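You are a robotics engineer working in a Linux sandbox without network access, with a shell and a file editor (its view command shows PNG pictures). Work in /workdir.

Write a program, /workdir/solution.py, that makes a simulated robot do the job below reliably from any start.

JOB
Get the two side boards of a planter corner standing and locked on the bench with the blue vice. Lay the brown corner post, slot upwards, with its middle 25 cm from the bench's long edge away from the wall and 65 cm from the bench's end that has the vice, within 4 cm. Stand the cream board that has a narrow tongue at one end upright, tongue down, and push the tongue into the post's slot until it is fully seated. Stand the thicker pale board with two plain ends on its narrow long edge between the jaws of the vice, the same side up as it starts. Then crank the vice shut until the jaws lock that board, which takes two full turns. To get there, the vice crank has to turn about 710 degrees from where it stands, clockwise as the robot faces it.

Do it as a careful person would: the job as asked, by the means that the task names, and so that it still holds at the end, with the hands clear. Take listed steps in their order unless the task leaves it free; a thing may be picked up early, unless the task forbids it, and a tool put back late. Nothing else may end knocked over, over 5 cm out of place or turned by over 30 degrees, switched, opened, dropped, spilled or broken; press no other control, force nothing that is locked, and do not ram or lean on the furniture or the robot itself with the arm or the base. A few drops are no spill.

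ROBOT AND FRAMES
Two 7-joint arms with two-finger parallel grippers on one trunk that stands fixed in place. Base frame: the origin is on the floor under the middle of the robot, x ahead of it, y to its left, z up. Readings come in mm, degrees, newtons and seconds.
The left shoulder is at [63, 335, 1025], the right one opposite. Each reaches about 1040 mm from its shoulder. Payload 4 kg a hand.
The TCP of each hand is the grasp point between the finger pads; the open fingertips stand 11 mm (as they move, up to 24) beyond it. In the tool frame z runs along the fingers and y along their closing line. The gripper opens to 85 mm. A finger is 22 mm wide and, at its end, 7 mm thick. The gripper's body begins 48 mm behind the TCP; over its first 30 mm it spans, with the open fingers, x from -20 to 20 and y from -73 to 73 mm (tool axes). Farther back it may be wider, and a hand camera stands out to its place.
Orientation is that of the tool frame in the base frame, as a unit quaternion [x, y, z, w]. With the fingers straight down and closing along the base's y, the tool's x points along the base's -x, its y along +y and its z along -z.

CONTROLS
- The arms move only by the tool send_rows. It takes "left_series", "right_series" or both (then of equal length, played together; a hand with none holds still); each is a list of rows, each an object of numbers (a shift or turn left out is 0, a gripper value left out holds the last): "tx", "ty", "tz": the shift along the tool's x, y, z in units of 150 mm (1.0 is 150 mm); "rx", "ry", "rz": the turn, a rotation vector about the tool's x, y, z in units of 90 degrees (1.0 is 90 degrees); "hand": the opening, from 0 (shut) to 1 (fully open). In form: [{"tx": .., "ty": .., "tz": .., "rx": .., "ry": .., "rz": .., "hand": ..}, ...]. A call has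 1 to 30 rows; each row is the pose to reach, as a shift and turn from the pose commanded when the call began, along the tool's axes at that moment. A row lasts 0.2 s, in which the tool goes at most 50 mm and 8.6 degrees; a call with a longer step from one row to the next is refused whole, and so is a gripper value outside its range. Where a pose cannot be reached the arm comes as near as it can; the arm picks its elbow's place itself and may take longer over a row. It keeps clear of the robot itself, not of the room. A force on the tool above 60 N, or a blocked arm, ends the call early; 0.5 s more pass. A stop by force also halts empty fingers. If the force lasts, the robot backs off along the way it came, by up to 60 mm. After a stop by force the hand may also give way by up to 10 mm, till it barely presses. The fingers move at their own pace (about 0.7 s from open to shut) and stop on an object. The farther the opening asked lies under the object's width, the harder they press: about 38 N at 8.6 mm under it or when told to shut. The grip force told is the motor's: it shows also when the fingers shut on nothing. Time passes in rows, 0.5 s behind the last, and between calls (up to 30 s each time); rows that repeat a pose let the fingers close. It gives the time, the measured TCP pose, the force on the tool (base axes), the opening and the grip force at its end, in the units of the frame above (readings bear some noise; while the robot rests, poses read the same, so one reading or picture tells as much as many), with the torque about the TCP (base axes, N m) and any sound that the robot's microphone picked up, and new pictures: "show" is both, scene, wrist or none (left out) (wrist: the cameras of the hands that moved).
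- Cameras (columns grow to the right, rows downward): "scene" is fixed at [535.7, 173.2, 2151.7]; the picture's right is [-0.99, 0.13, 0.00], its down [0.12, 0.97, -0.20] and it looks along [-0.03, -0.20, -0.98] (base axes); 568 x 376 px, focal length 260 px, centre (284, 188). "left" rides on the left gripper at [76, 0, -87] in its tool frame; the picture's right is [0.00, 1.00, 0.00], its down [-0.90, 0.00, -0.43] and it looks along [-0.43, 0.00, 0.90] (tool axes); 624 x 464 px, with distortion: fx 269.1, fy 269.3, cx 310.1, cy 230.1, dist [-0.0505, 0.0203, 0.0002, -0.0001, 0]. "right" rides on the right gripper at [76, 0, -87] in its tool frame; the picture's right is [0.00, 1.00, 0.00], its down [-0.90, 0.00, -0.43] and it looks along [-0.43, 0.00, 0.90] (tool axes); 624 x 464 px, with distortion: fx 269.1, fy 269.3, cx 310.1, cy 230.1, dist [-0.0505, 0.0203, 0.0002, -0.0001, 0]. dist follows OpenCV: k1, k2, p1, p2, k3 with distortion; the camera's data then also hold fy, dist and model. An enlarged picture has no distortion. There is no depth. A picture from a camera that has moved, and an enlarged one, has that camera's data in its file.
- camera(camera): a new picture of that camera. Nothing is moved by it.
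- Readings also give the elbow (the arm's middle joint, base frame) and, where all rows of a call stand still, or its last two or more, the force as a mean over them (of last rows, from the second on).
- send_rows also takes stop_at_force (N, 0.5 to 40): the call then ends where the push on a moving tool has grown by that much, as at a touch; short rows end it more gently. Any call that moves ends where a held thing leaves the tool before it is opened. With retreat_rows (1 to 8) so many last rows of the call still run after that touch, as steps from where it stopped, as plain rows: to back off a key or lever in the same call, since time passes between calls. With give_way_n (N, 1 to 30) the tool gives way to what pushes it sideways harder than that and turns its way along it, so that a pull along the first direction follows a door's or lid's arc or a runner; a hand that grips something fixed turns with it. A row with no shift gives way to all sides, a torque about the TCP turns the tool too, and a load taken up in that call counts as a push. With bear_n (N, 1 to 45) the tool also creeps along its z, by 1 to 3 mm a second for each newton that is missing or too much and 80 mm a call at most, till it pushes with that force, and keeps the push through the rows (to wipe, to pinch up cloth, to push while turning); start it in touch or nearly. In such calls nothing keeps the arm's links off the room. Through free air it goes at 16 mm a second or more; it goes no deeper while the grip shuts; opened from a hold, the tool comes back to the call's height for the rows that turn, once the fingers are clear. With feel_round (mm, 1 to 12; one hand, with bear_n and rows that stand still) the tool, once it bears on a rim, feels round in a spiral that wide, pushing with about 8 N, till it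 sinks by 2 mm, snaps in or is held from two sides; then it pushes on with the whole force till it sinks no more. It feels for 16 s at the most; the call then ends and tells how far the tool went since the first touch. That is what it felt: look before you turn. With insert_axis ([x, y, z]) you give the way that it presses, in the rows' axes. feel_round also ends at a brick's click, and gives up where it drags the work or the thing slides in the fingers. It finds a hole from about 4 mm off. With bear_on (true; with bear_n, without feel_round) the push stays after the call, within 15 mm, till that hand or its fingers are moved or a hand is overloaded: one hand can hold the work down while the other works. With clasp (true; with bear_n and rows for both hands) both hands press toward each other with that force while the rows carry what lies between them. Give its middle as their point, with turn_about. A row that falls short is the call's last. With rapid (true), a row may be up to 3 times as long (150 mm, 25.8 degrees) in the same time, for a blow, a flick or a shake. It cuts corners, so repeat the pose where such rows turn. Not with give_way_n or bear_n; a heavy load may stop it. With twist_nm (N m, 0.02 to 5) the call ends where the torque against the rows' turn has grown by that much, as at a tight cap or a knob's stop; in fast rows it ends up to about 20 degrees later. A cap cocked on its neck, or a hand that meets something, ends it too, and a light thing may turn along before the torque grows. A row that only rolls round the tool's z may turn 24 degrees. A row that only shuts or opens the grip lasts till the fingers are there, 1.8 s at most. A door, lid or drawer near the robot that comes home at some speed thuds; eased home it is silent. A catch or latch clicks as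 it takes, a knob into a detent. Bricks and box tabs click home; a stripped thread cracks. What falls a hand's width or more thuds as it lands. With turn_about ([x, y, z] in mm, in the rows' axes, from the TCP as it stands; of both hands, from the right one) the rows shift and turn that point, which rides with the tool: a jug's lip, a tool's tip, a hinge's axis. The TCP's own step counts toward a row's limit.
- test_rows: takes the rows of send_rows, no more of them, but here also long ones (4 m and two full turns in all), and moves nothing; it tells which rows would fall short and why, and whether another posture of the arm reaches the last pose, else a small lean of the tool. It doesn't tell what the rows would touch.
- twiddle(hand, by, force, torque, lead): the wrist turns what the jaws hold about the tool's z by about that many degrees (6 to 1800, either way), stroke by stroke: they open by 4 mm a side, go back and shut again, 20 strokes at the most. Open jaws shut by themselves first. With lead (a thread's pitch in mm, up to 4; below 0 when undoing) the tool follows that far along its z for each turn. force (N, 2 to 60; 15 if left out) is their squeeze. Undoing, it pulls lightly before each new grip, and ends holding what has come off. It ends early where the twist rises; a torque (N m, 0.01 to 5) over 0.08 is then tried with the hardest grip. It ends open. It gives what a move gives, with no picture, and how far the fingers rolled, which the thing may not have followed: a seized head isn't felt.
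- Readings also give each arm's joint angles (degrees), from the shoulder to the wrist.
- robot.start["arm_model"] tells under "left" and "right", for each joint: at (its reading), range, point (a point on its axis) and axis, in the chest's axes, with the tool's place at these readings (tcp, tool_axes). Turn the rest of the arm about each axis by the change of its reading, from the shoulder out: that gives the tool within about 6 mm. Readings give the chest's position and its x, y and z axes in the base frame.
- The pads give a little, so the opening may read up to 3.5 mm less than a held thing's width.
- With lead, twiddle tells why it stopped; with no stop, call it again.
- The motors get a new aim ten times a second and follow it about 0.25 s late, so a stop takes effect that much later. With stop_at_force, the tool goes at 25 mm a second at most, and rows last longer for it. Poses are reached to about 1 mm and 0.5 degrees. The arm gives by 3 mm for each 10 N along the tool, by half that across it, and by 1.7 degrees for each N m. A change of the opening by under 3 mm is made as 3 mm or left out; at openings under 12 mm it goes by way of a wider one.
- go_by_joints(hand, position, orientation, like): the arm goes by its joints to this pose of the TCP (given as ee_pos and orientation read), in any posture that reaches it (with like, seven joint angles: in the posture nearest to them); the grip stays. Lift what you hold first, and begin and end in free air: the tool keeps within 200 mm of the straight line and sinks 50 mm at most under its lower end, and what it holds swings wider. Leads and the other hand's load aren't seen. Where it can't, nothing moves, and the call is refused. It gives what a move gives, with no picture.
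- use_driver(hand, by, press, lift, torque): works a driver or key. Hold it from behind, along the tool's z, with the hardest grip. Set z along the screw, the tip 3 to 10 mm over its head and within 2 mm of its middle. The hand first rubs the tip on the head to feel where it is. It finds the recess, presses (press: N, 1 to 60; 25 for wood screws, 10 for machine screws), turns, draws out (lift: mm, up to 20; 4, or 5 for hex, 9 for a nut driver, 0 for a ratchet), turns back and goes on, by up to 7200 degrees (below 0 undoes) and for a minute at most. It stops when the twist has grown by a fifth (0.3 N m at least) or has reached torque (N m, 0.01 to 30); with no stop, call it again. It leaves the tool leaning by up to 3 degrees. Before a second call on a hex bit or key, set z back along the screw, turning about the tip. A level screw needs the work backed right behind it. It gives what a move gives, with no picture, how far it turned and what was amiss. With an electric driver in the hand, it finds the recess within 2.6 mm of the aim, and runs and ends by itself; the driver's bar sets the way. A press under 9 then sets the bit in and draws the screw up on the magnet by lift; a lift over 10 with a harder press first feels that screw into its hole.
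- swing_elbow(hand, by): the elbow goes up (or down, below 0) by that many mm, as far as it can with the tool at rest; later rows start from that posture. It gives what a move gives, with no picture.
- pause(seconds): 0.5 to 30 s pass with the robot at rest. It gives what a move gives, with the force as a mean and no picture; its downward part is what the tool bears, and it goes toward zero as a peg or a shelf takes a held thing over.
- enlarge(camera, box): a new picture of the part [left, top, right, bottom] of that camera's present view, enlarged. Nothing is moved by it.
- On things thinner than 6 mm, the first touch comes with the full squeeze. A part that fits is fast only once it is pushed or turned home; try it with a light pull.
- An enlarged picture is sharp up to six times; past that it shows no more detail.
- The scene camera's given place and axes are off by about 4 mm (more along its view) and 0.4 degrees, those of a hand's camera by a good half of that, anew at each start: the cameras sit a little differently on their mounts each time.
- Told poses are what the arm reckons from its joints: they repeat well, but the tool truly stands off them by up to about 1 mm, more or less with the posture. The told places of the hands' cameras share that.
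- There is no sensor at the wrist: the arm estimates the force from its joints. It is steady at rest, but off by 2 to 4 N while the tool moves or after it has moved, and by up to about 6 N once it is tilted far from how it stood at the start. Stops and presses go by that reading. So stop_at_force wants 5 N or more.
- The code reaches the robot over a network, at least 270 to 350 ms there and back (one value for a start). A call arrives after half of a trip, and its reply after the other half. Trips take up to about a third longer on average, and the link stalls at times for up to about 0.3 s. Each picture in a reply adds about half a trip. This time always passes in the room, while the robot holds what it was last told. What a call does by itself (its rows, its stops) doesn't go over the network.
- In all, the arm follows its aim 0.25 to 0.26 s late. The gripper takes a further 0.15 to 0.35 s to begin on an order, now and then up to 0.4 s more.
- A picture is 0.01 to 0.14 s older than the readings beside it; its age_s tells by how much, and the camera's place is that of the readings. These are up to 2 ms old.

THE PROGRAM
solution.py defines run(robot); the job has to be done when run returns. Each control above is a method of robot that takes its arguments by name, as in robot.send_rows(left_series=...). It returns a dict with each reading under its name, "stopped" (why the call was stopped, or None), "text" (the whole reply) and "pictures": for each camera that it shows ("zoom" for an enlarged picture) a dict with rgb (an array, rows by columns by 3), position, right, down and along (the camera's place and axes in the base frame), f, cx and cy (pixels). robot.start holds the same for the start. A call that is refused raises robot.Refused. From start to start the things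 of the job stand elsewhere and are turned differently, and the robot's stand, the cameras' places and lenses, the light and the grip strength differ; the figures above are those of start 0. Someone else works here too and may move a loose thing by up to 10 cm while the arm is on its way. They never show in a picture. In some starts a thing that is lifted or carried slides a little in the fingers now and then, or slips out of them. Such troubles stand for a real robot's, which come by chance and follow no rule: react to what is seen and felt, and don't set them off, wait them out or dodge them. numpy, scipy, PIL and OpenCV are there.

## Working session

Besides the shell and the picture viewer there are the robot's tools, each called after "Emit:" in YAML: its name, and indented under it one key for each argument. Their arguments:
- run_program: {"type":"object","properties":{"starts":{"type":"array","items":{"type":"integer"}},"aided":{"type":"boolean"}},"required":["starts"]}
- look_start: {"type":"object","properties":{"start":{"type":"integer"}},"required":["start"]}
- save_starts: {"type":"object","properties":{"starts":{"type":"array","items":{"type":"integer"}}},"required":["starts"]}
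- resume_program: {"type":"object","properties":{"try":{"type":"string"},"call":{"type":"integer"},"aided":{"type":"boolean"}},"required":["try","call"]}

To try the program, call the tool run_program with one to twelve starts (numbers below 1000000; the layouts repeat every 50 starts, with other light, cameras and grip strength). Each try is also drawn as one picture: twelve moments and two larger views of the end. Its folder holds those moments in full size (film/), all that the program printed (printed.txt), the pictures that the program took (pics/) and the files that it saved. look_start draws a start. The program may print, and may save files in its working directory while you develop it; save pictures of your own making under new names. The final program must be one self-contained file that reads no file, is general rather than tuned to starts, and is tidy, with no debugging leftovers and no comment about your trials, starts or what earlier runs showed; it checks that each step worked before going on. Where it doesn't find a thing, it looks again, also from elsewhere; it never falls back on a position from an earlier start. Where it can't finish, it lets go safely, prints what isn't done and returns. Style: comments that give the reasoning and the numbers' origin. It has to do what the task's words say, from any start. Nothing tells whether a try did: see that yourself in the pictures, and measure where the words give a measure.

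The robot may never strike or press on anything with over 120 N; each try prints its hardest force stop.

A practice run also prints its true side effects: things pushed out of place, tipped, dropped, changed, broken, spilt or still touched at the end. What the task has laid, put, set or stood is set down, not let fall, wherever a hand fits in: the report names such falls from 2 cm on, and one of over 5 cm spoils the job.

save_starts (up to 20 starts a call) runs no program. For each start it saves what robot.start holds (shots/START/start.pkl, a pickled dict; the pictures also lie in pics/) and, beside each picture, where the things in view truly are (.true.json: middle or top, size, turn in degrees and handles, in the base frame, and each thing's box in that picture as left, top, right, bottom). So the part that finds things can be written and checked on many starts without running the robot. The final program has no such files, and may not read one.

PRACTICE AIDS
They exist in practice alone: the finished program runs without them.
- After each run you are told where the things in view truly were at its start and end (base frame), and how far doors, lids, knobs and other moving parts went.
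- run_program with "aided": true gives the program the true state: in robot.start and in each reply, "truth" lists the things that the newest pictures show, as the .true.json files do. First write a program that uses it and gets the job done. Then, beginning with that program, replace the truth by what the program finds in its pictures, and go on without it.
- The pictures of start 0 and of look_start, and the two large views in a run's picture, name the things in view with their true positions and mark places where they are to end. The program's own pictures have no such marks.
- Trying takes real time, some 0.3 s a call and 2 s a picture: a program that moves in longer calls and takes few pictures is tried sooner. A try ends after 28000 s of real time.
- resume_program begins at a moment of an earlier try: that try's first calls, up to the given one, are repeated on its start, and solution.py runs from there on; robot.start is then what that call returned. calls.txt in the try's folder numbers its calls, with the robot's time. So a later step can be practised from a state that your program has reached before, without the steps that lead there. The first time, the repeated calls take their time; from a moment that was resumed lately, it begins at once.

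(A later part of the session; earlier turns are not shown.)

```bash
cd /workdir; cat src/p8_job.py
```

```text
# ---------------------------------------------------------------------------- the job

ROUNDS = 10
NEAR = 65.0         # from here the open fingers are just clear of a part, and take a last look
SHUT_TURN = 710.0   # of the crank, as the job says
LOCKED = 27.0       # N along the handle's way; turning it freely takes half of that at most


class Moved(Trouble):
    """A part is not where it was thought to be. The plan was not at fault."""


class Job(Workplace):

    def __init__(self, robot):
        super().__init__(robot)
        self.turned = 0.0
        self.locked = False

    def follow(self, part, view, distance, angle):
        if not self.track(part, view, distance, angle):
            raise Moved(f"the {NAMES[part]} is not where it was")

    def take(self, plan):
        """Come down to the part in two stages, with a look after each, and shut the fingers."""
        arm, part, grip = plan.arm, plan.part, plan.grip

        def short_of_grasp(*distances):
            return [self.world[part] @ grip.tool @ shift(z=-distance) for distance in distances]

        self.send_out(arm, plan.route(self.world)[0], plan.posture)
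        if arm.feel(*short_of_grasp(HOVER)):
            raise Trouble(f"the hand met something on its way to the {NAMES[part]}")
        self.follow(part, arm.look(), 12, 5)
        if plan.check(self.world, arm.joints) == np.inf or not arm.can_follow(plan.route(self.world)[1:-1]):
            raise Trouble(f"the {arm.side} arm can't make that way with the {NAMES[part]}")
        arm.set_fingers(grip.opening)
        if arm.feel(*short_of_grasp(HOVER, NEAR)):
            raise Trouble(f"the hand met something over the {NAMES[part]}")
        self.follow(part, arm.look(), 4, 2)
        if arm.feel(*short_of_grasp(NEAR, 0)):
            raise Trouble(f"the fingers did not get round the {NAMES[part]}")
        arm.set_fingers(0)
        if not self.holds(plan):
            raise Trouble(f"the fingers shut to {arm.opening:.0f} mm on the {NAMES[part]}")
        if plan.base is not BENCH:
            # While the part still lies level on the bench, one look tells the hold exactly.
            fit = fit_edges(arm.look(), part, self.world[part], level(5, 2), self.world.around(part))
            plan.grip = replace(grip, tool=invert(fit.pose) @ arm.pose)
            self.world.poses[part] = fit.pose

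    @staticmethod
    def holds(plan):
        """The pads give by up to 3.5 mm. A leaning hand may tip the part square to its pads."""
        return plan.part.size[1] - 5 < plan.arm.opening < plan.grip.width + 4

    def see_held(self, plan):
        """A part can slide and tip between the pads: look how it sits now, and return the view."""
        arm, part = plan.arm, plan.part
        view = arm.look()
        pose = arm.pose @ invert(plan.grip.tool)
        pivot = shift(*place_of(arm.pose) - place_of(pose)) @ pose
        fit = fit_edges(view, part, pose, (15, 0, 15, 0, 12, 0), self.world.around(part), pivot)
        if not self.holds(plan) or fit.support < 0.5:
            raise Trouble(f"the {NAMES[part]} does not sit in the hand as it should")
        plan.grip = replace(plan.grip, tool=invert(fit.pose) @ arm.pose)
        return view

    def see_base(self, plan, view):
        """Measure the slot or the vice in the same picture as the part that is to go in."""
        base, before = plan.base, self.world[plan.base]
        others = [*self.world.around(plan.part, base), (plan.part, plan.arm.pose @ invert(plan.grip.tool))]
        fit = fit_edges(view, SLOT if base is POST else VICE, before, level(8, 3), others)
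        if fit.support < 0.6:
            raise Moved(f"the place for the {NAMES[plan.part]} is not to be seen under it")
        self.world.poses[base] = fit.pose
        plan.goal = fit.pose @ invert(before) @ plan.goal

    @staticmethod
    def lay_down(plan):
        """Let the part down on the bench. One that has tipped in the fingers levels itself there."""
        arm = plan.arm
        arm.move(plan.over(HEADROOM[BENCH]))
        if not arm.feel(plan.over(-15)) or plan.height() > 22:
            raise Trouble(f"the {NAMES[plan.part]} does not come to lie on the bench")

    def fit_in(self, plan):
        """Line a board up just over the slot or the vice, and let it down until it bears there."""
        arm = plan.arm
        rim = DEPTH[plan.base] + 8
        self.see_held(plan)
        arm.move(plan.over(plan.height()), plan.over(HEADROOM[plan.base]))
        for attempt in range(3):
            for _ in range(3):
                arm.feel(plan.over(rim))
                self.see_base(plan, self.see_held(plan))
                if apart(arm.pose, plan.over(plan.height()))[0] < 1.5:
                    break
            arm.feel(plan.over(rim - 3), plan.over(-15))
            if plan.base is POST and plan.height() < DEPTH[POST] - 4:
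                # The tongue is in, and rubs. Short rows keep the push from overshooting.
                arm.feel(shift(z=-plan.height() - 15) @ arm.pose, force=25, step=2.0)
            self.see_held(plan)
            if abs(plan.height()) < 3:
                return
            arm.move(shift(z=rim - plan.height()) @ arm.pose, step=8)
        raise Trouble(f"the {NAMES[plan.part]} does not go down into its place")

    def let_go(self, plan):
        """Open the fingers no wider than there is room for, and draw them off."""
        arm = plan.arm
        self.world.poses[plan.part] = plan.goal
        arm.set_fingers(plan.part.size[1] + 6 if plan.base is VICE else plan.grip.opening)
        arm.move(arm.pose @ shift(z=-HOVER), step=15)
        arm.set_fingers(OPEN)

    def transfer(self, plan):
        arm, part = plan.arm, plan.part
        self.take(plan)
        lifted, above = plan.route(self.world)[3:5]
        if plan.grip.drags:
            arm.move(above, step=15)
        else:
            try:
                arm.move(lifted, step=15)
                arm.move(above)
                self.lay_down(plan) if plan.base is BENCH else self.fit_in(plan)
            except Trouble:
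                if self.holds(plan):
                    self.put_back(plan)
                raise
        self.let_go(plan)
        self.follow(part, arm.look(), 25, 10)

    def put_back(self, plan):
        """Carry the part back the way it came, and set it down."""
        home = replace(plan, goal=self.world[plan.part], base=BENCH)
        lifted, above = plan.route(self.world)[3:5]
        nearer_goal = apart(plan.arm.pose, above)[0] < apart(plan.arm.pose, lifted)[0]
        plan.arm.move(*([above, lifted] if nearer_goal else [lifted]))
        self.lay_down(home)
        self.let_go(home)

    def back_off(self, arm):
        """After a failed step: open, leave along the fingers, and rise."""
        if arm.pose[2, 3] < TRAVEL_Z - 10:
            if arm.squeeze > 10:
                arm.set_fingers(max(arm.opening + 15, 60))
            arm.send(arm.rows(line(arm.pose, arm.in_reach(arm.pose @ shift(z=-NEAR)), 15), arm.pose))
            arm.rise()
        arm.set_fingers(OPEN)

    def crank_angle(self, plan, expected):
        """The crank's angle by the hand that holds it, counting the turns as expected."""
        _, y, z = place_of(invert(self.world[VICE]) @ plan.arm.pose @ invert(plan.tool))
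        return expected + wrap(np.degrees(np.arctan2(-y, z - CRANK_Z)) - expected)

    def take_handle(self, plan):
        arm, world = plan.arm, self.world
        hover = plan.at(world, self.crank) @ shift(z=-HOVER)
        self.send_out(arm, arm.raised(hover), plan.posture)
        arm.move(hover)
        angle = find_crank([arm.look()], world[VICE])
        if angle is None or abs(wrap(angle - self.crank)) > 20:
            raise Trouble("the crank's handle is not to be seen under the hand")
        self.crank += wrap(angle - self.crank)
        grasp = plan.at(world, self.crank)
        circle = [plan.at(world, self.crank + more) for more in range(0, 361, 45)]
        if not arm.can_follow(circle):
            raise Trouble(f"the {arm.side} arm can't go round with the crank")
        arm.move(grasp @ shift(z=-NEAR))
        if arm.feel(grasp):
            raise Trouble("the fingers did not get round the crank's handle")
        idle = arm.force
        arm.set_fingers(0)
        if abs(arm.opening - HANDLE_WIDTH) > 5:
            raise Trouble(f"the fingers shut to {arm.opening:.0f} mm on the crank's handle")
        return idle

    def shut_vice(self, plan):
        """Lead the handle round: briskly at first, then in small steps until it goes hard."""
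        arm, world = plan.arm, self.world
        idle = self.take_handle(plan)
        led = self.crank = self.crank_angle(plan, self.crank)

        def lead_on(by):
            """Rows count from the pose last ordered, so the arm's give does not add up."""
            angles = np.linspace(led, led + by, int(abs(by) // 8) + 2)[1:]
            arm.send(arm.rows([plan.at(world, angle) for angle in angles], plan.at(world, led)))
            now = self.crank_angle(plan, led + by)
            self.turned, self.crank = self.turned + now - self.crank, now
            if arm.stopped or abs(arm.opening - HANDLE_WIDTH) > 5:
                raise Trouble(f"the hand lost the crank after {self.turned:.0f} degrees")
            onward = place_of(plan.at(world, now + 1)) - place_of(plan.at(world, now - 1))
            return led + by, (idle - arm.force) @ onward / np.linalg.norm(onward)

        # The force grows by 3 N a degree once the jaws meet the board.
        hard = False
        while not hard and self.turned < SHUT_TURN + 40:
            before = self.turned
            led, resistance = lead_on(np.clip(SHUT_TURN - 12 - self.turned, 3, 90))
            hard = resistance > LOCKED or (resistance > 20 and self.turned - before < 0.5)
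        self.locked = hard and self.turned > SHUT_TURN - 25
        lead_on(-0.7 * (led - self.crank))
        arm.set_fingers(OPEN)
        arm.move(arm.pose @ shift(z=-HOVER), step=20)
        if not self.locked:
            raise Trouble(f"the vice has not locked after {self.turned:.0f} degrees")

    def undone(self):
        world = self.world
        steps = {"lay the post": world and POST in world.poses and post_is_laid(world),
                 "seat the tongued board": world and TONGUED in world.poses and tongue_is_seated(world),
                 "stand the plain board in the vice": world and PLAIN in world.poses and plain_is_in_vice(world),
                 "lock the vice": self.locked}
        return [step for step, done in steps.items() if not done]

    def work(self):
        """Look, plan one step and do it, until nothing is left. A plan that fails is not used again."""
        self.survey()
        banned, banned_holds = [], []
        for _ in range(ROUNDS):
            if not (undone := self.undone()):
                return
            cranking = undone == ["lock the vice"]
            if cranking:
                last = self.crank + SHUT_TURN - self.turned
                plan = plan_cranking(self.world, self.arms, self.crank, last, banned_holds)
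            else:
                plan = plan_next(self.world, self.arms, banned)
            if plan is None:
                raise Trouble(f"no way is left to {undone[0]}")
            doubted = []
            try:
                self.shut_vice(plan) if cranking else self.transfer(plan)
            except Trouble as trouble:
                print(f"Trying again: {trouble}.")
                if cranking:
                    banned_holds.append(plan)
                else:
                    doubted = [plan.part, plan.base]
                    if not isinstance(trouble, Moved):
                        banned.append((plan.arm, self.world[plan.part] @ plan.grip.tool, plan.over(0)))
                self.back_off(plan.arm)
            self.review(doubted)


def run(robot):
    job = Job(robot)
    try:
        job.work()
    except (Trouble, robot.Refused) as trouble:
        print(f"Giving up: {trouble}.")
        for arm in job.arms:
            job.back_off(arm)
    undone = job.undone()
    print(f"Not done: {', '.join(undone)}." if undone else "The job is done.")
```

```bash
cd /workdir; cat src/p4_world.py src/p6_plan.py
```

```text
# ---------------------------------------------------------------------------- the world

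class Clutter:
    """Whatever else stands on the bench: the space that no view has shown to be empty."""

    CELL = 10.0
    LEVELS = np.arange(0, 270, 10.0)

    def __init__(self, bench):
        self.grid = Grid(bench, -100, BENCH_DEPTH + 150, -100, 1600, self.CELL)
        self.on_top = within(self.grid.x, self.grid.y, (0, BENCH_DEPTH, 0, BENCH_LENGTH), -15)
        self.bench = bench
        self.empty = np.zeros((*self.grid.x.shape, len(self.LEVELS)), bool)
        self.sheet = np.zeros_like(self.on_top)
        self.solid = self.field = None

    def carve(self, view, known):
        """Mark as empty what lies between the camera and bare wood, or a known thing."""
        colour, seen = view.from_above(self.grid, 0)
        off = colour - bench_colour(view, self.bench, known)
        points = self.grid.points.reshape(-1, 3)
        # The yellow sheet lies flat. Nothing else of its colour holds a 150 mm square.
        yellow = seen & (off[..., 2] > 0.25)
        sheet = ndimage.binary_propagation(ndimage.binary_opening(yellow, np.ones((15, 15))), mask=yellow)
        self.sheet |= sheet
        explained = ndimage.binary_dilation(sheet, iterations=2) | ~self.on_top
        for shape, pose in known:
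            explained |= shape.hides(pose, view.eye, points, 10).reshape(seen.shape)
        # Grey things differ from the wood by 0.08 in hue and black ones by 1 in light. A shaded
        # side differs by half as much, which counts only next to a clear difference. Knots and
        # spots of paint are under 30 mm wide.
        clear = (np.hypot(off[..., 1], off[..., 2]) > 0.045) | (off[..., 0] < -0.6)
        clear = ndimage.binary_opening(clear & seen & ~explained, np.ones((3, 3)))
        faint = (off[..., 1] + off[..., 2] < -0.02) & ~explained
        covered = ndimage.binary_dilation(clear, iterations=10, mask=faint)
        bare = seen & self.on_top & ~ndimage.binary_closing(covered, iterations=3) & ~covered
        for k, height in enumerate(self.LEVELS):
            stretch = (view.eye[2] - BENCH_Z) / max(view.eye[2] - BENCH_Z - height, 1)
            cells = self.grid.indices(view.eye + (points - view.eye) * stretch)
            self.empty[..., k] |= ndimage.map_coordinates(bare, cells, order=0).reshape(bare.shape)
        # Things stand on the bench and overhang by a plug's length at most.
        feet = ndimage.binary_opening(~self.empty[..., 0] & self.on_top, np.ones((3, 3)))
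        solid = ~self.empty & ndimage.binary_dilation(feet, iterations=4)[..., None]
        solid[self.sheet, 0] = True
        solid[self.grid.x > BENCH_DEPTH] = True     # the wall
        self.solid = np.pad(solid, ((0, 0), (0, 0), (0, 12)))
        self.field = None

    def distance(self, points):
        if self.field is None:
            self.field = (ndimage.distance_transform_edt(~self.solid) - 1) * self.CELL
        cells = [*self.grid.indices(points), (points[:, 2] - BENCH_Z) / self.CELL]
        return ndimage.map_coordinates(self.field, cells, order=1, mode="nearest")


class World:
    """Where the things are, or would be after some step."""

    def __init__(self, clutter, poses):
        self.clutter = clutter
        self.poses = poses

    def __getitem__(self, shape):
        return self.poses[shape]

    def after(self, shape, pose):
        return World(self.clutter, {**self.poses, shape: pose})

    def around(self, *left_out):
        """The things on the bench that can hide another, as (shape, pose)."""
        return [(shape, pose) for shape, pose in self.poses.items()
                if shape in (VICE, *NAMES) and shape not in left_out]

    def distance(self, points, ignore=()):
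        distance = self.clutter.distance(points)
        for shape, pose in self.poses.items():
            if shape not in ignore:
                distance = np.minimum(distance, shape.distance(pose, points))
        return distance

    def gap(self, shape, poses, ignore=()):
        """The least room that a shape has at any of these poses."""
        return self.distance(np.vstack([apply(pose, shape.skin) for pose in poses]), ignore).min()


# ---------------------------------------------------------------------------- planning
# Costs rank the ways of doing a step: 1 is one clear drawback, such as a joint near its limit
# or a hand that passes close to something. What can't be done costs infinitely much.

POST_GOAL = (250.0, 650.0)      # from the bench's front edge and from its vice end
HOVER = 110.0                   # from here the camera shows most of a part, at 0.7 mm a pixel
DETOUR = 4.0                    # the cost of having to shift a part before it can be taken
# How deep a part sinks into its place, and how high over that place it is carried.
DEPTH = {BENCH: 0.0, POST: TONGUE_TIP - SHOULDER, VICE: VICE_TOP - VICE_BED}
HEADROOM = {BENCH: 30.0, POST: DEPTH[POST] + 45, VICE: DEPTH[VICE] + 30}


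def shortfall(value, enough):
    return np.maximum(0, 1 - value / enough)


def room_cost(gap, least):
    return shortfall(gap, 25) if gap >= least else np.inf


def best_posture(arm, world, waypoints, postures=None):
    """The cost of following the waypoints, and the posture to begin in."""
    poses = through(waypoints, 50.0, 15.0)
    tracks = arm.trace(arm.postures(waypoints[0]) if postures is None else postures, [waypoints[0], *poses])
    if not len(tracks):
        return np.inf, None
    # Drawbacks: limits, an elbow swung far out, and a straight wrist, whose rolls may flip.
    costs = (shortfall(arm.room(tracks).min(1), 20).sum(1) + np.abs(tracks[..., 2]).max(1) / 120
             + shortfall(np.abs(tracks[..., 5]).min(1), 20))
    for k in np.argsort(costs)[:4]:
        if world.distance(arm.spine(tracks[k]), [arm.column]).min() > LINK_RADIUS + 10:
            return costs[k], tracks[k, 0]
    return np.inf, None


@dataclass
class Grip:
    """A way to hold a part across its width."""
    tool: np.ndarray    # the tool's pose in the part's frame
    width: float        # between the pads when they touch
    drags: bool         # too poor a hold to lift the part, which has to stay on the bench
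    cost: float

    @property
    def opening(self):
        return min(OPEN, round(self.width) + 18)


@dataclass
class Transfer:
    """A way to bring a part to a goal, where it rests on base."""
    arm: Chain
    part: Shape
    grip: Grip
    goal: np.ndarray
    base: Shape
    cost: float = 0.0
    lift: float = 0.0
    posture: np.ndarray = None

    def over(self, height):
        """The tool's pose with the part that high over its goal."""
        return shift(z=height) @ self.goal @ self.grip.tool

    def height(self):
        return self.arm.pose[2, 3] - self.over(0)[2, 3]

    def route(self, world):
        """The hand's waypoints: in, hover, grasp, lifted, above, release, leave, out."""
        grasp, release = world[self.part] @ self.grip.tool, self.goal @ self.grip.tool
        hover, leave = grasp @ shift(z=-HOVER), release @ shift(z=-HOVER)
        lifted = self.arm.in_reach(shift(z=self.lift) @ grasp) if self.lift else grasp
        headroom = 0 if self.grip.drags else HEADROOM[self.base]
        above = shift(z=max(headroom, lifted[2, 3] - release[2, 3])) @ release
        return [self.arm.raised(hover), hover, grasp, lifted, above, release, leave, self.arm.raised(leave)]

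    def check(self, world, posture=None):
        """Choose the lowest lift that clears everything, and a posture; return what they cost.

        With a posture given, the hand already hovers over the part.
        """
        part, hold = self.part, invert(self.grip.tool)
        done, claws = world.after(part, self.goal), fingers(self.grip.opening)

        def arm_cost():
            if posture is not None:
                return best_posture(self.arm, done, self.route(world)[1:], posture[None])[0]
            cost, self.posture = best_posture(self.arm, done, self.route(world))
            return cost

        def carries_clear():
            lifted, above = self.route(world)[3:5]
            way = [lifted, *line(lifted, above, 25.0, 8.0)]
            ignore = [part, BENCH] if self.grip.drags else [part]
            least = min(12, world.gap(part, [world[part]], ignore) - 1) if self.grip.drags else 12
            return (world.gap(part, [pose @ hold for pose in way], ignore) > least
                    and world.gap(HAND, way, [part]) > 10 and world.gap(claws, way, [part, BENCH]) > 8)

        lifts = (0,) if self.grip.drags else (30, 60, 95, 135, 185, 260)
        self.lift = lifts[0]
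        cost = arm_cost()
        if cost == np.inf:
            return cost
        route = self.route(world)
        for state, waypoints in ((world, route[:3]), (done, route[:-4:-1])):
            way = through(waypoints)[:-1]
            if state.gap(HAND, way) < 5 or state.gap(claws, way, [part, self.base]) < 3:
                return np.inf
        for self.lift in lifts:
            if carries_clear():
                return (cost if self.lift == lifts[0] else arm_cost()) + self.lift / 300
        return np.inf


@functools.lru_cache(maxsize=None)
def grips(part, base):
    """The ways to hold a part that is to be put on base."""
    length, width, height = part.size
    if base is POST:
        # Tilted toward the tongue, the hand ends up tilted the other way once the board stands,
        # with the camera below, where it sees tongue and slot. The mass centre is at -10.
        ways = itertools.product((0,), (25, 35, 45, 55), (-10, -45, -75), (24, 18))
    elif base is VICE:
        # The board stands 11 mm above the jaws; only the thin last 7 mm of a finger fit beside it.
        ways = itertools.product((0, 180), (0, 15, -15, 30, -30, 45), (0,), (15,))
    else:
        ways = itertools.product((0, 180), (0, 15, -15, 30, -30, 45, 60, 70),
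                                 (0, 30 - length / 2, 15 - length / 2), (min(34, height - 6), 20))
    found = {}
    for side, tilt, offset, depth in ways:
        # The fingertips' lowest corner goes that deep, with the pads' middle at the offset.
        tip, lean = fingertip(width), np.radians(tilt)
        z = height / 2 - depth + tip * np.cos(lean) + 11 * abs(np.sin(lean))
        tool = turn(z=side) @ hand_pose(offset - (tip - 10) * np.sin(lean), 0, z, 0, tilt)
        x, _, z = apply(invert(tool), (TONGUE_TIP + 20, 0, 0)) - CAMERA_PLACE
        if part.distance(invert(tool), HAND.skin).min() < 5 or (base is POST and x > 0.23 * z):
            continue        # the palm would touch, or the slot would lie beyond the picture's rim
        drags = base is BENCH and offset != 0
        cost = abs(tilt - 35 * (base is POST)) / 60 + abs(offset) / 100 + shortfall(depth, 34) + drags
        found.setdefault((side, tilt, offset), Grip(tool, width, drags, cost))
    return [*found.values(), *(leaning_grips(part) if (part, base) == (PLAIN, BENCH) else ())]


def leaning_grips(part):
    """For a board that lies crosswise and too far off, the hand leans over it from the side.

    The far pad lies on the far top edge and the near fingertip on the near face.
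    """
    length, width, height = part.size
    for side, lean, tilt, offset in itertools.product((0, 180), (15, -15, 25, -25, 35, -35), (0, 25),
                                                      (0, 30 - length / 2)):
        sine, cosine = np.sin(np.radians(abs(lean))), np.cos(np.radians(lean))
        past_edge = 12
        span = width * cosine + (width * sine + past_edge) * sine / cosine
        edge = turn(z=side) @ shift(offset, np.sign(lean) * width / 2, height / 2) @ turn(x=lean)
        tool = (edge @ shift(0, -np.sign(lean) * span / 2, -past_edge) @ hand_pose(0, 0, 0, 0, tilt)
                @ shift(z=-fingertip(span)))
        yield Grip(tool, span, True, 2.5 + abs(lean) / 15 + tilt / 60 + abs(offset) / 200)


def hand_room(world, grip, pose, *touched):
    """What it costs that other things are near the hand when it holds a part at a pose."""
    tool = [pose @ grip.tool]
    return (room_cost(world.gap(HAND, tool, touched[:1]), 8)
            + room_cost(world.gap(fingers(grip.opening), tool, touched), 3))


def plan_transfer(world, arms, part, goals, base, banned=(), below=np.inf):
    """The cheapest transfer to one of the goals, given as (pose, cost); None if there is none."""
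    options = []
    for arm, grip in itertools.product(arms, grips(part, base)):
        grasp = world[part] @ grip.tool
        if not arm.reaches(grasp) or (room := hand_room(world, grip, world[part], part, BENCH)) == np.inf:
            continue
        for goal, cost in goals:
            release = goal @ grip.tool
            stretches = np.array([arm.stretch(grasp), arm.stretch(release)])
            cost += (grip.cost + room + shortfall(WRIST_REACH - stretches, 70).sum()
                     + abs(wrap(heading(release[:, 1]) - heading(grasp[:, 1]))) / 300)
            if stretches[1] < WRIST_REACH - 6 and not any(
                    arm is other and max(apart(grasp, a) + apart(release, b)) < 10 for other, a, b in banned):
                options.append(Transfer(arm, part, grip, goal, base, cost))
    best = None
    for option in sorted(options, key=lambda option: option.cost)[:100]:
        if option.cost + 0.4 >= below:
            break
        if option.arm.reaches(option.goal @ option.grip.tool):
            option.cost += hand_room(world, option.grip, option.goal, part, base)
            option.cost += option.check(world) if option.cost < below else 0
            if option.cost < below:
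                best, below = option, option.cost
    return best


def in_slot(post, side=90):
    """The tongued board with its shoulders on the post."""
    return post @ shift(z=POST.size[2] / 2) @ turn(z=side) @ turn(y=90) @ shift(x=-SHOULDER)


def in_vice(vice, side=90):
    return vice @ shift(z=VICE_BED + PLAIN.size[2] / 2) @ turn(z=side)


def plan_tongued(world, arms, banned=()):
    goals = [(in_slot(world[POST], side), 0) for side in (90, -90)]
    return plan_transfer(world, arms, TONGUED, goals, POST, banned)


def plan_plain(world, arms, banned=()):
    goals = [(in_vice(world[VICE], side), 0) for side in (90, -90)]
    return plan_transfer(world, arms, PLAIN, goals, VICE, banned)


def slot_cost(world, arms):
    """How well any arm could work at the slot, whatever way the tongued board came there."""
    costs = []
    for arm, side, grip in itertools.product(arms, (90, -90), grips(TONGUED, POST)[:6:3]):
        release = in_slot(world[POST], side) @ grip.tool
        if arm.reaches(release):
            route = [shift(z=HEADROOM[POST]) @ release, release, release @ shift(z=-HOVER)]
            costs.append(best_posture(arm, world, route)[0])
    return min(costs, default=np.inf)


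def plan_post(world, arms, banned=()):
    """The post's turn is free. It is chosen so that the boards can follow, if possible at once."""
    options = []
    for yaw in range(0, 180, 15):
        goal = world[BENCH] @ shift(*POST_GOAL, POST.size[2] / 2) @ turn(z=yaw)
        laid = world.after(POST, goal)
        cost = room_cost(world.gap(POST, [goal], [POST, BENCH]) - 8, 4)
        if cost < np.inf:
            options.append((cost, slot_cost(laid, arms), laid))
    best, below = None, np.inf
    for cost, at_slot, laid in sorted(options, key=lambda option: option[0] + option[1]):
        goals = [(laid[POST] @ turn(z=side), cost) for side in (0, 180)]
        if post := plan_transfer(world, arms, POST, goals, BENCH, banned, below - at_slot - 0.5):
            tongued = plan_tongued(laid, arms)
            post.cost += tongued.cost if tongued else at_slot + DETOUR
            if post.cost < below and not plan_plain(laid.after(TONGUED, in_slot(laid[POST])), arms):
                post.cost += DETOUR
            if post.cost < below:
                best, below = post, post.cost
    return best


def plan_aside(world, arms, part, next_plan, banned=()):
    """Bring a part to a free place, off the post's goal, from which next_plan(world) succeeds.

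    Failing that, to any free place clearly nearer to the robot.
    """
    bench, start = world[BENCH], world[part]
    centre = apply(bench, [(*POST_GOAL, 30)])
    holds = [(arm, grip) for arm, grip in itertools.product(arms, grips(part, BENCH))
             if arm.reaches(start @ grip.tool) and hand_room(world, grip, start, part, BENCH) < np.inf]
    if not holds:
        return None
    lifts = any(not grip.drags for _, grip in holds)

    def awkwardness(pose):
        """How far beyond easy reach a part lies; a hand can tilt along it, so that way is cheap."""
        shoulders = np.abs(apply(invert(pose), [arm.shoulder for arm in arms]))
        return max(0, np.hypot(np.maximum(shoulders[:, 0] - 130, 0), shoulders[:, 1]).min() - 600) / 80

    goals = []
    step = 45 if lifts else 25
    for i, j, yaw in itertools.product(range(-9, 10), range(-9, 10), range(-180, 180, 20)):
        goal = shift(i * step, j * step) @ start @ turn(z=yaw)
        cost = np.hypot(i, j) * step / 400 + abs(yaw) / 300
        if (abs(yaw) <= 90 or part is TONGUED) and cost > 0.1:
            goals.append((goal, cost + awkwardness(goal)))
    ends = np.outer((-0.5, 0.5), (part.size[0], 0, 0))
    fallback, tried = None, []
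    queue = [(cost, k, 0) for k, (_, cost) in enumerate(goals)]
    heapq.heapify(queue)
    while queue and len(tried) < 60:
        cost, k, judged = heapq.heappop(queue)
        goal = goals[k][0]
        if not judged:
            if apply(invert(bench) @ goal, ends)[:, 0].min() > 25:
                # The post, 155 mm to its corners, should be free to lie any way round.
                cost += 0 if part is POST else 6 * shortfall(part.distance(goal, centre)[0], 185)
                gap = world.gap(part, [goal], [part, BENCH])
                if gap > 20:
                    heapq.heappush(queue, (cost + 2 * shortfall(gap, 55), k, 1))
            continue
        if (any(np.less(apart(goal, other), (2.5 * step, 15)).all() for other in tried)
                or all(arm.stretch(goal @ grip.tool) > WRIST_REACH - 6 for arm, grip in holds)):
            continue
        tried.append(goal)
        useful = next_plan(world.after(part, goal))
        if useful or (not fallback and awkwardness(goal) < awkwardness(start) - 0.5):
            ways = [(goal @ turn(z=side), cost) for side in ((0,) if part is TONGUED else (0, 180))]
            plan = plan_transfer(world, arms, part, ways, BENCH, banned)
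            if plan and useful:
                return plan
            fallback = fallback or plan
    return fallback


def post_is_laid(world):
    """The job allows 40 mm; the bench's edges are known to within 10."""
    return np.hypot(*(invert(world[BENCH]) @ world[POST])[:2, 3] - POST_GOAL) < 25


def tongue_is_seated(world):
    return any(np.less(apart(world[TONGUED], in_slot(world[POST], side)), (5, 5)).all() for side in (90, -90))


def plain_is_in_vice(world):
    across, along, up = (invert(world[VICE]) @ world[PLAIN])[:3, 3] - (0, 0, VICE_BED + PLAIN.size[2] / 2)
    return abs(across) < 15 and abs(along) < 40 and abs(up) < 5


def plan_next(world, arms, banned=()):
    """The next transfer in the job's order, or one that makes way for it; None if there is none."""
    def aside(part, next_plan):
        return plan_aside(world, arms, part, next_plan, banned)

    def tongued(state):
        return plan_tongued(state, arms, banned)

    def plain(state):
        return plan_plain(state, arms, banned)

    def plain_later(state):
        return plain(state.after(TONGUED, in_slot(state[POST])))

    def plain_alone(state):
        return plain(state.after(POST, shift(z=-1000)))

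    if not post_is_laid(world):
        # A board far off has to be dragged nearer, which is easiest before the post lies there.
        if not plain_alone(world) and (plan := aside(PLAIN, plain_alone)):
            return plan
        if plan := plan_post(world, arms, banned):
            return plan
        centre = apply(world[BENCH], [(*POST_GOAL, 30)])
        for part, next_plan in ((PLAIN, plain_alone), (TONGUED, bool)):
            in_the_way = (part.distance(world[part], centre)[0] < 170
                          or part.distance(world[part], apply(world[POST], POST.skin)).min() < 45)
            if in_the_way and (plan := aside(part, next_plan)):
                return plan
        return aside(POST, lambda state: plan_post(state, arms, banned))
    if not tongue_is_seated(world):
        if not plain_is_in_vice(world) and not plain_later(world) and (plan := aside(PLAIN, plain_later)):
            return plan
        return tongued(world) or aside(TONGUED, tongued) or plan_post(world, arms, banned)
    return plain(world) or aside(PLAIN, plain)


@dataclass
class Cranking:
    """A way to hold the crank's handle. The handle spins on its pin, so the hand keeps its turn."""
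    arm: Chain
    tool: np.ndarray    # the tool's pose in the handle's frame
    cost: float
    posture: np.ndarray = None

    def at(self, world, angle):
        return handle_pose(world[VICE], angle) @ self.tool


def plan_cranking(world, arms, first, last, banned=()):
    options = []
    for roll, lean, side in itertools.product(range(-80, 81, 20), (10, 25, 40, 55), (0, 180)):
        # The hand leans back from the vice, or its body would meet the hub at the circle's bottom.
        tool = turn(x=roll) @ hand_pose(-5, 0, 0, 0, lean) @ turn(z=side)
        circle = [handle_pose(world[VICE], angle) @ tool for angle in range(0, 360, 20)]
        cost = (room_cost(world.gap(HAND, circle), 10) + room_cost(world.gap(fingers(OPEN), circle), 5)
                + abs(lean - 25) / 40 + abs(roll) / 120 + side / 400)
        options += [Cranking(arm, tool, cost) for arm in arms
                    if not any(arm is other.arm and np.allclose(tool, other.tool) for other in banned)]
    best, below = None, np.inf
    for option in sorted(options, key=lambda option: option.cost):
        if option.cost + 0.3 >= below:
            break
        circle = [option.at(world, angle) for angle in np.arange(first, last + 30, 20)]
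        hover, leave = (option.at(world, angle) @ shift(z=-HOVER) for angle in (first, last))
        route = [option.arm.raised(hover), hover, *circle, leave, option.arm.raised(leave)]
        cost, option.posture = best_posture(option.arm, world, route)
        if option.cost + cost < below and world.gap(HAND, through(route[:3]) + through(route[-3:])) > 10:
            best, below = option, option.cost + cost
    return best
```

```bash
cd /workdir; cat src/p3_vision.py src/p7_survey.py
```

```text
# ---------------------------------------------------------------------------- vision

def contrast_along_rows(colours):
    """Change of colour per pixel. Woods differ less in hue than in light, so hue counts double."""
    return np.linalg.norm((colours[:, 2:] - colours[:, :-2]) * (0.5, 1.0, 1.0), axis=2)


def camera_pose(picture):
    pose = shift(*picture["position"])
    axes = np.array([picture["right"], picture["down"], picture["along"]], float).T
    pose[:3, :3] = Rotation.from_matrix(axes).as_matrix()
    return pose


class View:
    """One picture with its camera.

    Colours are kept as logarithms, so that exposure and colour cast only add constants:
    light (brightness), red (red over green) and yellow (green over blue).
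    """

    def __init__(self, picture, correction=np.eye(4), blinds=()):
        self.pose = camera_pose(picture) @ correction
        self.eye = place_of(self.pose)
        self.focal = np.array([picture["f"], picture.get("fy", picture["f"])])
        self.centre = np.array([picture["cx"], picture["cy"]]) - 0.5
        self.distortion = picture.get("dist", np.zeros(5))
        self.blinds = list(blinds)
        rgb = np.log(cv2.GaussianBlur(np.float32(picture["rgb"]), (0, 0), 0.7) + 8)
        self.colour = np.dstack([rgb.mean(2), rgb[..., 0] - rgb[..., 1], rgb[..., 1] - rgb[..., 2]])
        self.extent = np.array(self.colour.shape[1::-1])
        self.grain = np.median(contrast_along_rows(self.colour))

    def move(self, by):
        self.pose = shift(*by) @ self.pose
        self.eye = place_of(self.pose)

    def project(self, points):
        local = apply(invert(self.pose), points)
        x, y = np.moveaxis(local[..., :2] / np.maximum(local[..., 2:], 1e-3), -1, 0)
        k1, k2, p1, p2, k3 = self.distortion
        r2 = np.minimum(x * x + y * y, 9.0)
        gain = 1 + r2 * (k1 + r2 * (k2 + r2 * k3))
        bent = np.stack([x * gain + 2 * p1 * x * y + p2 * (r2 + 2 * x * x),
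                         y * gain + 2 * p2 * x * y + p1 * (r2 + 2 * y * y)], -1)
        return np.clip(self.centre + self.focal * bent, -1e4, 1e4)

    def sees(self, points, others=()):
        """Whether each point is in the picture, and not behind the hand or the other things."""
        pixels = self.project(points)
        seen = ((pixels > 2) & (pixels < self.extent - 3)).all(1)
        for shape, pose in [*self.blinds, *others]:
            seen[seen] = ~shape.hides(pose, self.eye, points[seen], 2.0)
        return seen

    def sample(self, pixels):
        pixels = np.float32(pixels)
        return cv2.remap(self.colour, pixels[..., 0], pixels[..., 1], cv2.INTER_LINEAR,
                         borderMode=cv2.BORDER_REPLICATE)

    def from_above(self, grid, height, others=()):
        """The colours on a level plane over the grid's cells, and which cells are seen."""
        points = grid.points + (0, 0, height)
        seen = self.sees(points.reshape(-1, 3), others).reshape(points.shape[:2])
        return self.sample(self.project(points)), seen


class Grid:
    """Square cells on a level plane: rows along the frame's x, columns along its y."""

    def __init__(self, frame, x0, x1, y0, y1, cell):
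        self.frame = frame @ shift(x0, y0)
        self.cell = cell
        self.x, self.y = np.meshgrid(np.arange(x0, x1, cell), np.arange(y0, y1, cell), indexing="ij")
        self.points = apply(frame, np.dstack([self.x, self.y, 0 * self.x]))

    def indices(self, points):
        return apply(invert(self.frame), points)[:, :2].T / self.cell


def best_matches(grid, image, seen, pattern, radius, yaws, count):
    """Slide and turn a pattern over an image; return the best (score, pose), well apart.

    pattern(x, y) gives a list of (mask, weight); the score is the weighted sum of the image's
    means over the masks. Each mask has to be at least one third in sight.
    """
    half = int(radius // grid.cell)
    x, y = np.mgrid[half:-half - 1:-1, half:-half - 1:-1] * grid.cell
    rows, columns = seen.shape
    padded = [fft.next_fast_len(size + half) for size in seen.shape]
    # One convolution gives both sums: the image's in its real part, the sight's in the other.
    spectrum = fft.fft2(np.complex64((image + 1j) * seen), padded)
    best, best_yaw = np.full(seen.shape, -9.0), np.zeros(seen.shape)
    for yaw in yaws:
        c, s = np.cos(np.radians(yaw)), np.sin(np.radians(yaw))
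        score = np.zeros(seen.shape)
        for mask, weight in pattern(c * x + s * y, c * y - s * x):
            sums = fft.ifft2(spectrum * fft.fft2(np.float32(mask / mask.sum()), padded))
            sums = sums[half:half + rows, half:half + columns]
            score += np.where(sums.imag > 1 / 3, weight * sums.real / np.maximum(sums.imag, 0.1), -9.0)
        best_yaw[score > best] = yaw
        best = np.maximum(best, score)
    matches = []
    for _ in range(count):
        cell = np.unravel_index(best.argmax(), best.shape)
        matches.append((best[cell], grid.frame @ shift(*np.multiply(cell, grid.cell))
                        @ turn(z=best_yaw[cell])))
        best[np.hypot(grid.x - grid.x[cell], grid.y - grid.y[cell]) < 60] = -9.0
    return matches


def within(x, y, box, grow=0.0):
    return (x > box[0] - grow) & (x < box[1] + grow) & (y > box[2] - grow) & (y < box[3] + grow)


@dataclass
class Fit:
    pose: np.ndarray
    support: float      # share of the marks in sight that lie on an edge of the picture
    ends: float         # the same for the crosswise edges, which alone tell the place lengthwise
    in_sight: float     # share of the marks facing the camera that the picture shows


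def edge_profiles(view, pixels, normals, reach):
    """Contrast per pixel across each mark, from -reach to +reach, averaged along the edge."""
    tangents = normals[:, ::-1] * (1, -1)
    across = pixels[:, None] + np.arange(-reach - 1, reach + 2)[:, None] * normals[:, None]
    colours = np.mean([view.sample(across + k * tangents[:, None]) for k in (-3, -1.5, 0, 1.5, 3)], 0)
    return contrast_along_rows(colours)


def trial_offsets(slopes, size):
    """Some 8000 offsets up to size that move the marks in even steps; and that step, in pixels.

    slopes holds how each freedom moves each mark. Freedoms often do nearly the same, as
    depth and tilt do, so the grid follows their principal directions.
    """
    directions = np.linalg.svd(slopes, full_matrices=False)[2]
    extents = size * np.abs(directions).sum(1)
    sweeps = extents * np.percentile(np.abs(slopes @ directions.T), 97, axis=0)
    step = 0.7
    while np.prod(2 * np.ceil(sweeps / step) + 1) > 8000:
        step *= 1.1
    halves = np.ceil(sweeps / step).astype(int)
    axes = [np.arange(-half, half + 1) * extent / max(half, 1) for half, extent in zip(halves, extents)]
    trials = np.reshape(np.meshgrid(*axes), (len(axes), -1)).T @ directions
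    return trials[np.abs(trials).max(1) <= 1.1 * size], step


def fit_edges(view, shape, pose, spans, others=(), pivot=None):
    """Move a shape until its edges lie on the picture's.

    spans tells how far it may be off along and about the axes of pivot (by default level axes
    through its middle); 0 holds that freedom fixed. Three ever finer searches over the first
    three freedoms find the right edges, and least squares then gets below a pixel.
    """
    spans = np.array(spans, float)
    free = np.flatnonzero(spans)
    pivot = shift(*place_of(pose)) if pivot is None else pivot
    offset = np.zeros(len(free))

    def moved(values):
        six = np.zeros(6)
        six[free] = values * spans[free]
        return pivot @ shift(*six[:3]) @ turn(*six[3:]) @ invert(pivot) @ pose

    for size in (1.0, 0.45, 0.2, 0, 0, 0):
        now = moved(offset)
        clarity = shape.mark_weights(now, view.eye)
        seen = (clarity > 0) & view.sees(apply(now, shape.marks), others)
        if seen.sum() < 12:
            return Fit(pose, 0.0, 0.0, 0.0)
        marks, directions, counts = shape.marks[seen], shape.mark_directions[seen], clarity[seen]
        pixels = view.project(apply(now, marks))
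        tangents = view.project(apply(now, marks + directions)) - pixels
        normals = tangents[:, ::-1] * (1, -1) / (np.linalg.norm(tangents, axis=1)[:, None] + 1e-9)
        slopes = np.array([((view.project(apply(moved(offset + 0.01 * unit), marks)) - pixels)
                            * normals).sum(1) / 0.01 for unit in np.eye(len(free))]).T
        reach = int(np.clip(size * np.abs(slopes[:, :3]).sum(1).max(), 0, 110)) + 6
        contrast = edge_profiles(view, pixels, normals, reach)
        # An edge is a crest of the contrast that stands well above the picture's grain. It counts
        # less beside a higher crest, as a bevel's inner rim does beside the outline.
        crests = (contrast ** 2 / (contrast ** 2 + (2.5 * view.grain) ** 2)
                  * (contrast >= ndimage.maximum_filter1d(contrast, 3, axis=1)))
        rank = np.sqrt(contrast / (ndimage.maximum_filter1d(contrast, 15, axis=1) + 1e-9))
        rows = np.arange(len(pixels))
        if size:
            trials, step = trial_offsets(slopes[:, :3], size)
            kernel = np.maximum(0, 1 - np.abs(np.arange(-12, 13)) / (step + 1.3))
            votes = ndimage.grey_dilation(crests * rank, structure=kernel[None] - 1, mode="constant").clip(0)
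            columns = np.rint(trials @ slopes[:, :3].T).astype(int) + reach
            scores = votes[rows, columns.clip(0, 2 * reach)] @ counts / counts.sum()
            # Where the edges leave a choice, the given pose is the likelier one.
            offset[:3] += trials[np.argmax(scores - 0.02 * np.linalg.norm(offset[:3] + trials, axis=1))]
            continue
        nearness = np.exp(-0.5 * (np.arange(-reach, reach + 1) / 1.5) ** 2)
        peak = (crests * nearness)[:, 1:-1].argmax(1) + 1
        before, at, after = (contrast[rows, peak + k] for k in (-1, 0, 1))
        errors = peak - reach + np.clip((after - before) / (2 * (2 * at - before - after) + 1e-9), -.5, .5)
        weights = counts * crests[rows, peak] / (1 + errors ** 2) ** 2
        # Neighbouring marks share their errors, hence the firm pull back to the given pose.
        normal = slopes.T @ (weights[:, None] * slopes) + 4 * np.eye(len(free))
        offset += np.linalg.solve(normal, slopes.T @ (weights * errors) - 4 * offset)
    hits, crosswise = crests[rows, peak] * (np.abs(errors) < 1.5), counts * (np.abs(directions[:, 0]) < 0.5)
    return Fit(moved(offset), hits @ counts / counts.sum(), hits @ crosswise / (crosswise.sum() + 1),
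               counts.sum() / clarity.sum())


def level(spread, angle):
    """The spans of a thing that lies on the bench."""
    return spread, spread, 0, 0, 0, angle


def best_of(found):
    """The most credible of some (match score, fit), or None if none is credible.

    On the right thing, score and support both lie near 0.85. A fit that is partly out of
    sight has had fewer chances to fail, so it counts less.
    """
    def credit(pair):
        score, fit = pair
        return (min(score, 1) + fit.support) / 2 * min(1, 0.6 + fit.in_sight / 2)

    best = max(found, key=credit, default=None)
    return best[1] if best and credit(best) > 0.5 and best[1].support > 0.55 and best[1].ends > 0.4 else None


def find_vice(view, grid, others=()):
    """Search the grid for the blue body with its two wooden stripes."""
    colour, seen = view.from_above(grid, VICE_TOP - 10, others)

    def pattern(x, y):
        liners = within(x, y, FIXED_LINER, 2) | within(x, y, MOVING_LINER, 2)
        body = within(x, y, VICE_BASE) & ~within(np.abs(x), y, FIXED_LINER, 8)
        around = within(x, y, VICE_BASE, 30) & ~within(x, y, VICE_BASE, 6)
        return [(liners & (np.abs(y) < 50), 0.3), (around, 0.7), (body, -1.0)]

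    # The body is 0.46 bluer than the bench. A side face in view draws the match sideways, by
    # up to half the vice's height.
    warmth = (colour[..., 1] + colour[..., 2]) / 0.46
    return best_of([(score, fit_edges(view, VICE, pose, (15, 55, 0, 0, 0, 5), others, pivot=pose))
                    for score, pose in best_matches(grid, warmth, seen, pattern, 220,
                                                    range(-90, 91, 5), 3) if score > 0.4])


def find_crank(views, vice):
    """The crank's angle from the top: where a warm stripe shows the wooden handle in all views."""
    angles = np.arange(-180, 180, 2.0)
    total = np.zeros(len(angles))
    for view in views:
        for k, angle in enumerate(angles):
            axis = apply(handle_pose(vice, angle), np.outer(np.linspace(-30, 30, 12), (1, 0, 0)))
            across = np.cross(vice[:3, 0], axis[0] - view.eye)
            offsets = np.outer((-22, -17, -7, 0, 7, 17, 22), across / np.linalg.norm(across))
            points = axis + offsets[:, None]
            if view.sees(points[3]).all():
                warmth = view.sample(view.project(points))[..., 1:].sum(2).mean(1)
                total[k] += warmth[2:5].mean() - max(warmth[:2].mean(), warmth[5:].mean())
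    # The handle is about 0.2 warmer than the floor or the robot behind it.
    return angles[total.argmax()] if total.max() > 0.1 else None


def bench_colour(view, bench, others=()):
    """The bare wood fills most of any view of the bench top, so it is the median there."""
    colour, seen = view.from_above(Grid(bench, 20, BENCH_DEPTH - 100, 20, 1400, 10.0), 0, others)
    return np.median(colour[seen], 0) if seen.any() else np.zeros(3)


def find_part(view, part, bench, grid, others):
    """Search the grid for a part that lies as it should."""
    length, width, height = part.size
    colour, seen = view.from_above(grid, height, others)
    # Shade changes the light but hardly the hue, so the light counts a quarter. Overexposure
    # changes how far a colour lies from the bench's, but little in which direction.
    wanted = np.multiply(COLOURS[part], (0.25, 1, 1))
    found = (colour - bench_colour(view, bench, others)) * (0.25, 1, 1)
    along = found @ wanted / np.linalg.norm(wanted)
    cosine = along / (np.linalg.norm(found, axis=2) + 1e-6)
    likeness = np.clip(along / np.linalg.norm(wanted) / 0.8, 0, 1) * np.clip((cosine - 0.6) * 4, 0, 1)

    def pattern(x, y):
        x, y = np.abs(x) - length / 2, np.abs(y) - width / 2
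        return [((x < 0) & (y < 0), 1.0), ((x < 0) & (y > 6) & (y < 30), -0.5),
                ((x > 6) & (x < 30) & (y < 0), -0.5)]

    fits = []
    for score, pose in best_matches(grid, likeness, seen, pattern, length / 2 + 40, range(0, 180, 6), 3):
        for end in (0, 180) if part is TONGUED else (0,):
            guess = pose @ shift(z=height / 2) @ turn(z=end)
            if score > 0.3:
                fits.append((score, fit_edges(view, part, guess, (30, 25, 0, 0, 0, 7), others, guess)))
    return best_of(fits)


# ---------------------------------------------------------------------------- looking

def on_bench(part, pose):
    return pose[2, 3] < BENCH_Z + part.size[2] / 2 + 5


class Workplace:
    """The robot's two arms and what they know of the bench."""

    def __init__(self, robot):
        self.robot = robot
        self.arms = [Arm(robot, "left"), Arm(robot, "right")]
        self.facing = 0.0               # the way across the bench, once that is known
        self.scene_error = np.zeros(3)
        self.world = None
        self.crank = None

    def park(self, arm):
        """Swing an arm out along the bench's edge, clear of the other arm and the scene camera."""
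        yaw = np.clip(self.facing + 90 * np.sign(arm.shoulder[1]), -130, 130)
        yaw = np.sign(arm.shoulder[1]) * max(90, abs(yaw))
        arm.travel(shift(*arm.shoulder[:2]) @ turn(z=yaw) @ hand_pose(340, 0, TRAVEL_Z, 0, 0))

    def send_out(self, arm, pose, posture=None):
        for other in self.arms:
            if other is not arm:
                self.park(other)
        arm.travel(pose, posture)

    def scene(self):
        for arm in self.arms:
            self.park(arm)
        view = View(self.robot.camera(camera="scene")["pictures"]["scene"])
        view.move(-self.scene_error)
        return view

    def views_of(self, point):
        """Hand camera views of a point: by the nearer arm first, then from elsewhere."""
        near, far = sorted(self.arms, key=lambda arm: np.linalg.norm(point - arm.shoulder))
        for arm, aside, back in ((near, 0, 60), (near, 15, 180), (far, 0, 60)):
            self.send_out(arm, arm.viewpoint(point, aside, back))
            yield arm.look()

    def find_vice_roughly(self):
        """In the first picture, else with the arms out of the way, else with the hand cameras."""
        def views():
            yield View(self.robot.start["pictures"]["scene"])
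            yield self.scene()
            for y in (-450, 0, 450):
                yield next(self.views_of(np.array([600, y, BENCH_Z])))

        grid = Grid(shift(z=BENCH_Z), 0, 1000, -900, 900, 7.0)
        for view in views():
            if fit := find_vice(view, grid):
                return fit.pose
        raise Trouble("the vice is nowhere to be seen")

    def survey(self):
        """Find the vice, the bench's edges, the three parts and the room between the rest."""
        vice = self.find_vice_roughly()
        self.facing = heading(vice[:, 0])
        scene = self.scene()
        views = []
        for view in self.views_of(apply(vice, (-60, 60, 0))):
            views.append(view)
            if fit := find_vice(view, Grid(vice, -300, 300, -300, 300, 5.0)):
                break
        else:
            raise Trouble("the hand cameras do not find the vice")
        vice = fit.pose
        # The scene camera is off by up to 15 mm on the bench; the vice shows by how much.
        seen = fit_edges(scene, VICE, vice, level(20, 2))
        if seen.support > 0.6:
            self.scene_error += place_of(seen.pose) - place_of(vice)
            scene.move(place_of(vice) - place_of(seen.pose))

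        # The vice is bolted on square and flush with the front edge; the end is searched widely.
        bench = vice @ shift(VICE_BASE[0], -200)
        support = 0
        for view, spans in ((scene, (30, 90, 0, 0, 0, 3)), (views[-1], (10, 90, 0, 0, 0, 0.2))):
            fit = fit_edges(view, BENCH, bench, spans, [(VICE, vice)], pivot=vice)
            if fit.support > 0.5:
                bench, support = fit.pose, fit.support
        if not support:
            raise Trouble("the bench's edges are not to be seen")

        self.crank = find_crank([scene, *views], vice)
        self.world = World(Clutter(bench), {BENCH: bench, VICE: vice, CRANK_SWEEP: vice,
                                            **{arm.column: shift(*arm.shoulder) for arm in self.arms}})
        for part in NAMES:
            self.search(part, scene, views)
        for view in (scene, *views):
            self.world.clutter.carve(view, self.world.around())

    def spot(self, part, view, near=None):
        """Look for a lying part in a view: within 20 cm of a pose, or all over the bench."""
        bench = self.world[BENCH]
        if near is None:
            grid = Grid(bench, -150, BENCH_DEPTH, 0, 1700, 6.0)
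        else:
            grid = Grid(shift(*near[:2, 3], BENCH_Z), -330, 330, -330, 330, 5.0)
        fit = find_part(view, part, bench, grid, self.world.around(part))
        return fit.pose if fit else None

    def track(self, part, view, distance=12, angle=5):
        """Correct a part's pose by a hand camera's view; False if it is not within those spans."""
        pose = self.world[part]
        fit = fit_edges(view, part, pose, level(distance, angle), self.world.around(part))
        # Only a part on the bench can be shifted lengthwise, which its ends alone would show.
        if fit.support < 0.55 or (fit.ends < 0.45 and on_bench(part, pose)):
            return False
        self.world.poses[part] = fit.pose
        return True

    def search(self, part, scene, views):
        """Find a part where it should be, or else anywhere, and make sure of it from close by."""
        def hints():
            yield self.spot(part, scene)
            for along in (450, 800, 1150):
                for view in self.views_of(apply(self.world[BENCH], (280, along, 0))):
                    yield self.spot(part, view)

        last = self.world.poses.get(part)
        if last is not None and not on_bench(part, last):
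            if any(self.track(part, view) for view in self.views_of(place_of(last))):
                return
        self.world.poses.pop(part, None)
        for hint in hints():
            for view in () if hint is None else self.views_of(place_of(hint)):
                views.append(view)
                if (pose := self.spot(part, view, hint)) is not None:
                    self.world.poses[part] = pose
                    return
        raise Trouble(f"the {NAMES[part]} is nowhere to be seen")

    def review(self, doubted):
        """Check in a scene picture that the loose parts lie where they did; else find them anew."""
        scene = self.scene()
        for part in NAMES:
            pose = self.world[part]
            if part not in doubted and on_bench(part, pose):
                seen = self.spot(part, scene, pose)
                if (seen is None or apart(seen, pose)[0] > 20
                        or abs(wrap(heading(seen[:, 0]) - heading(pose[:, 0]), 180)) > 8):
                    doubted = [*doubted, part]
            if part in doubted:
                self.search(part, scene, [])
```

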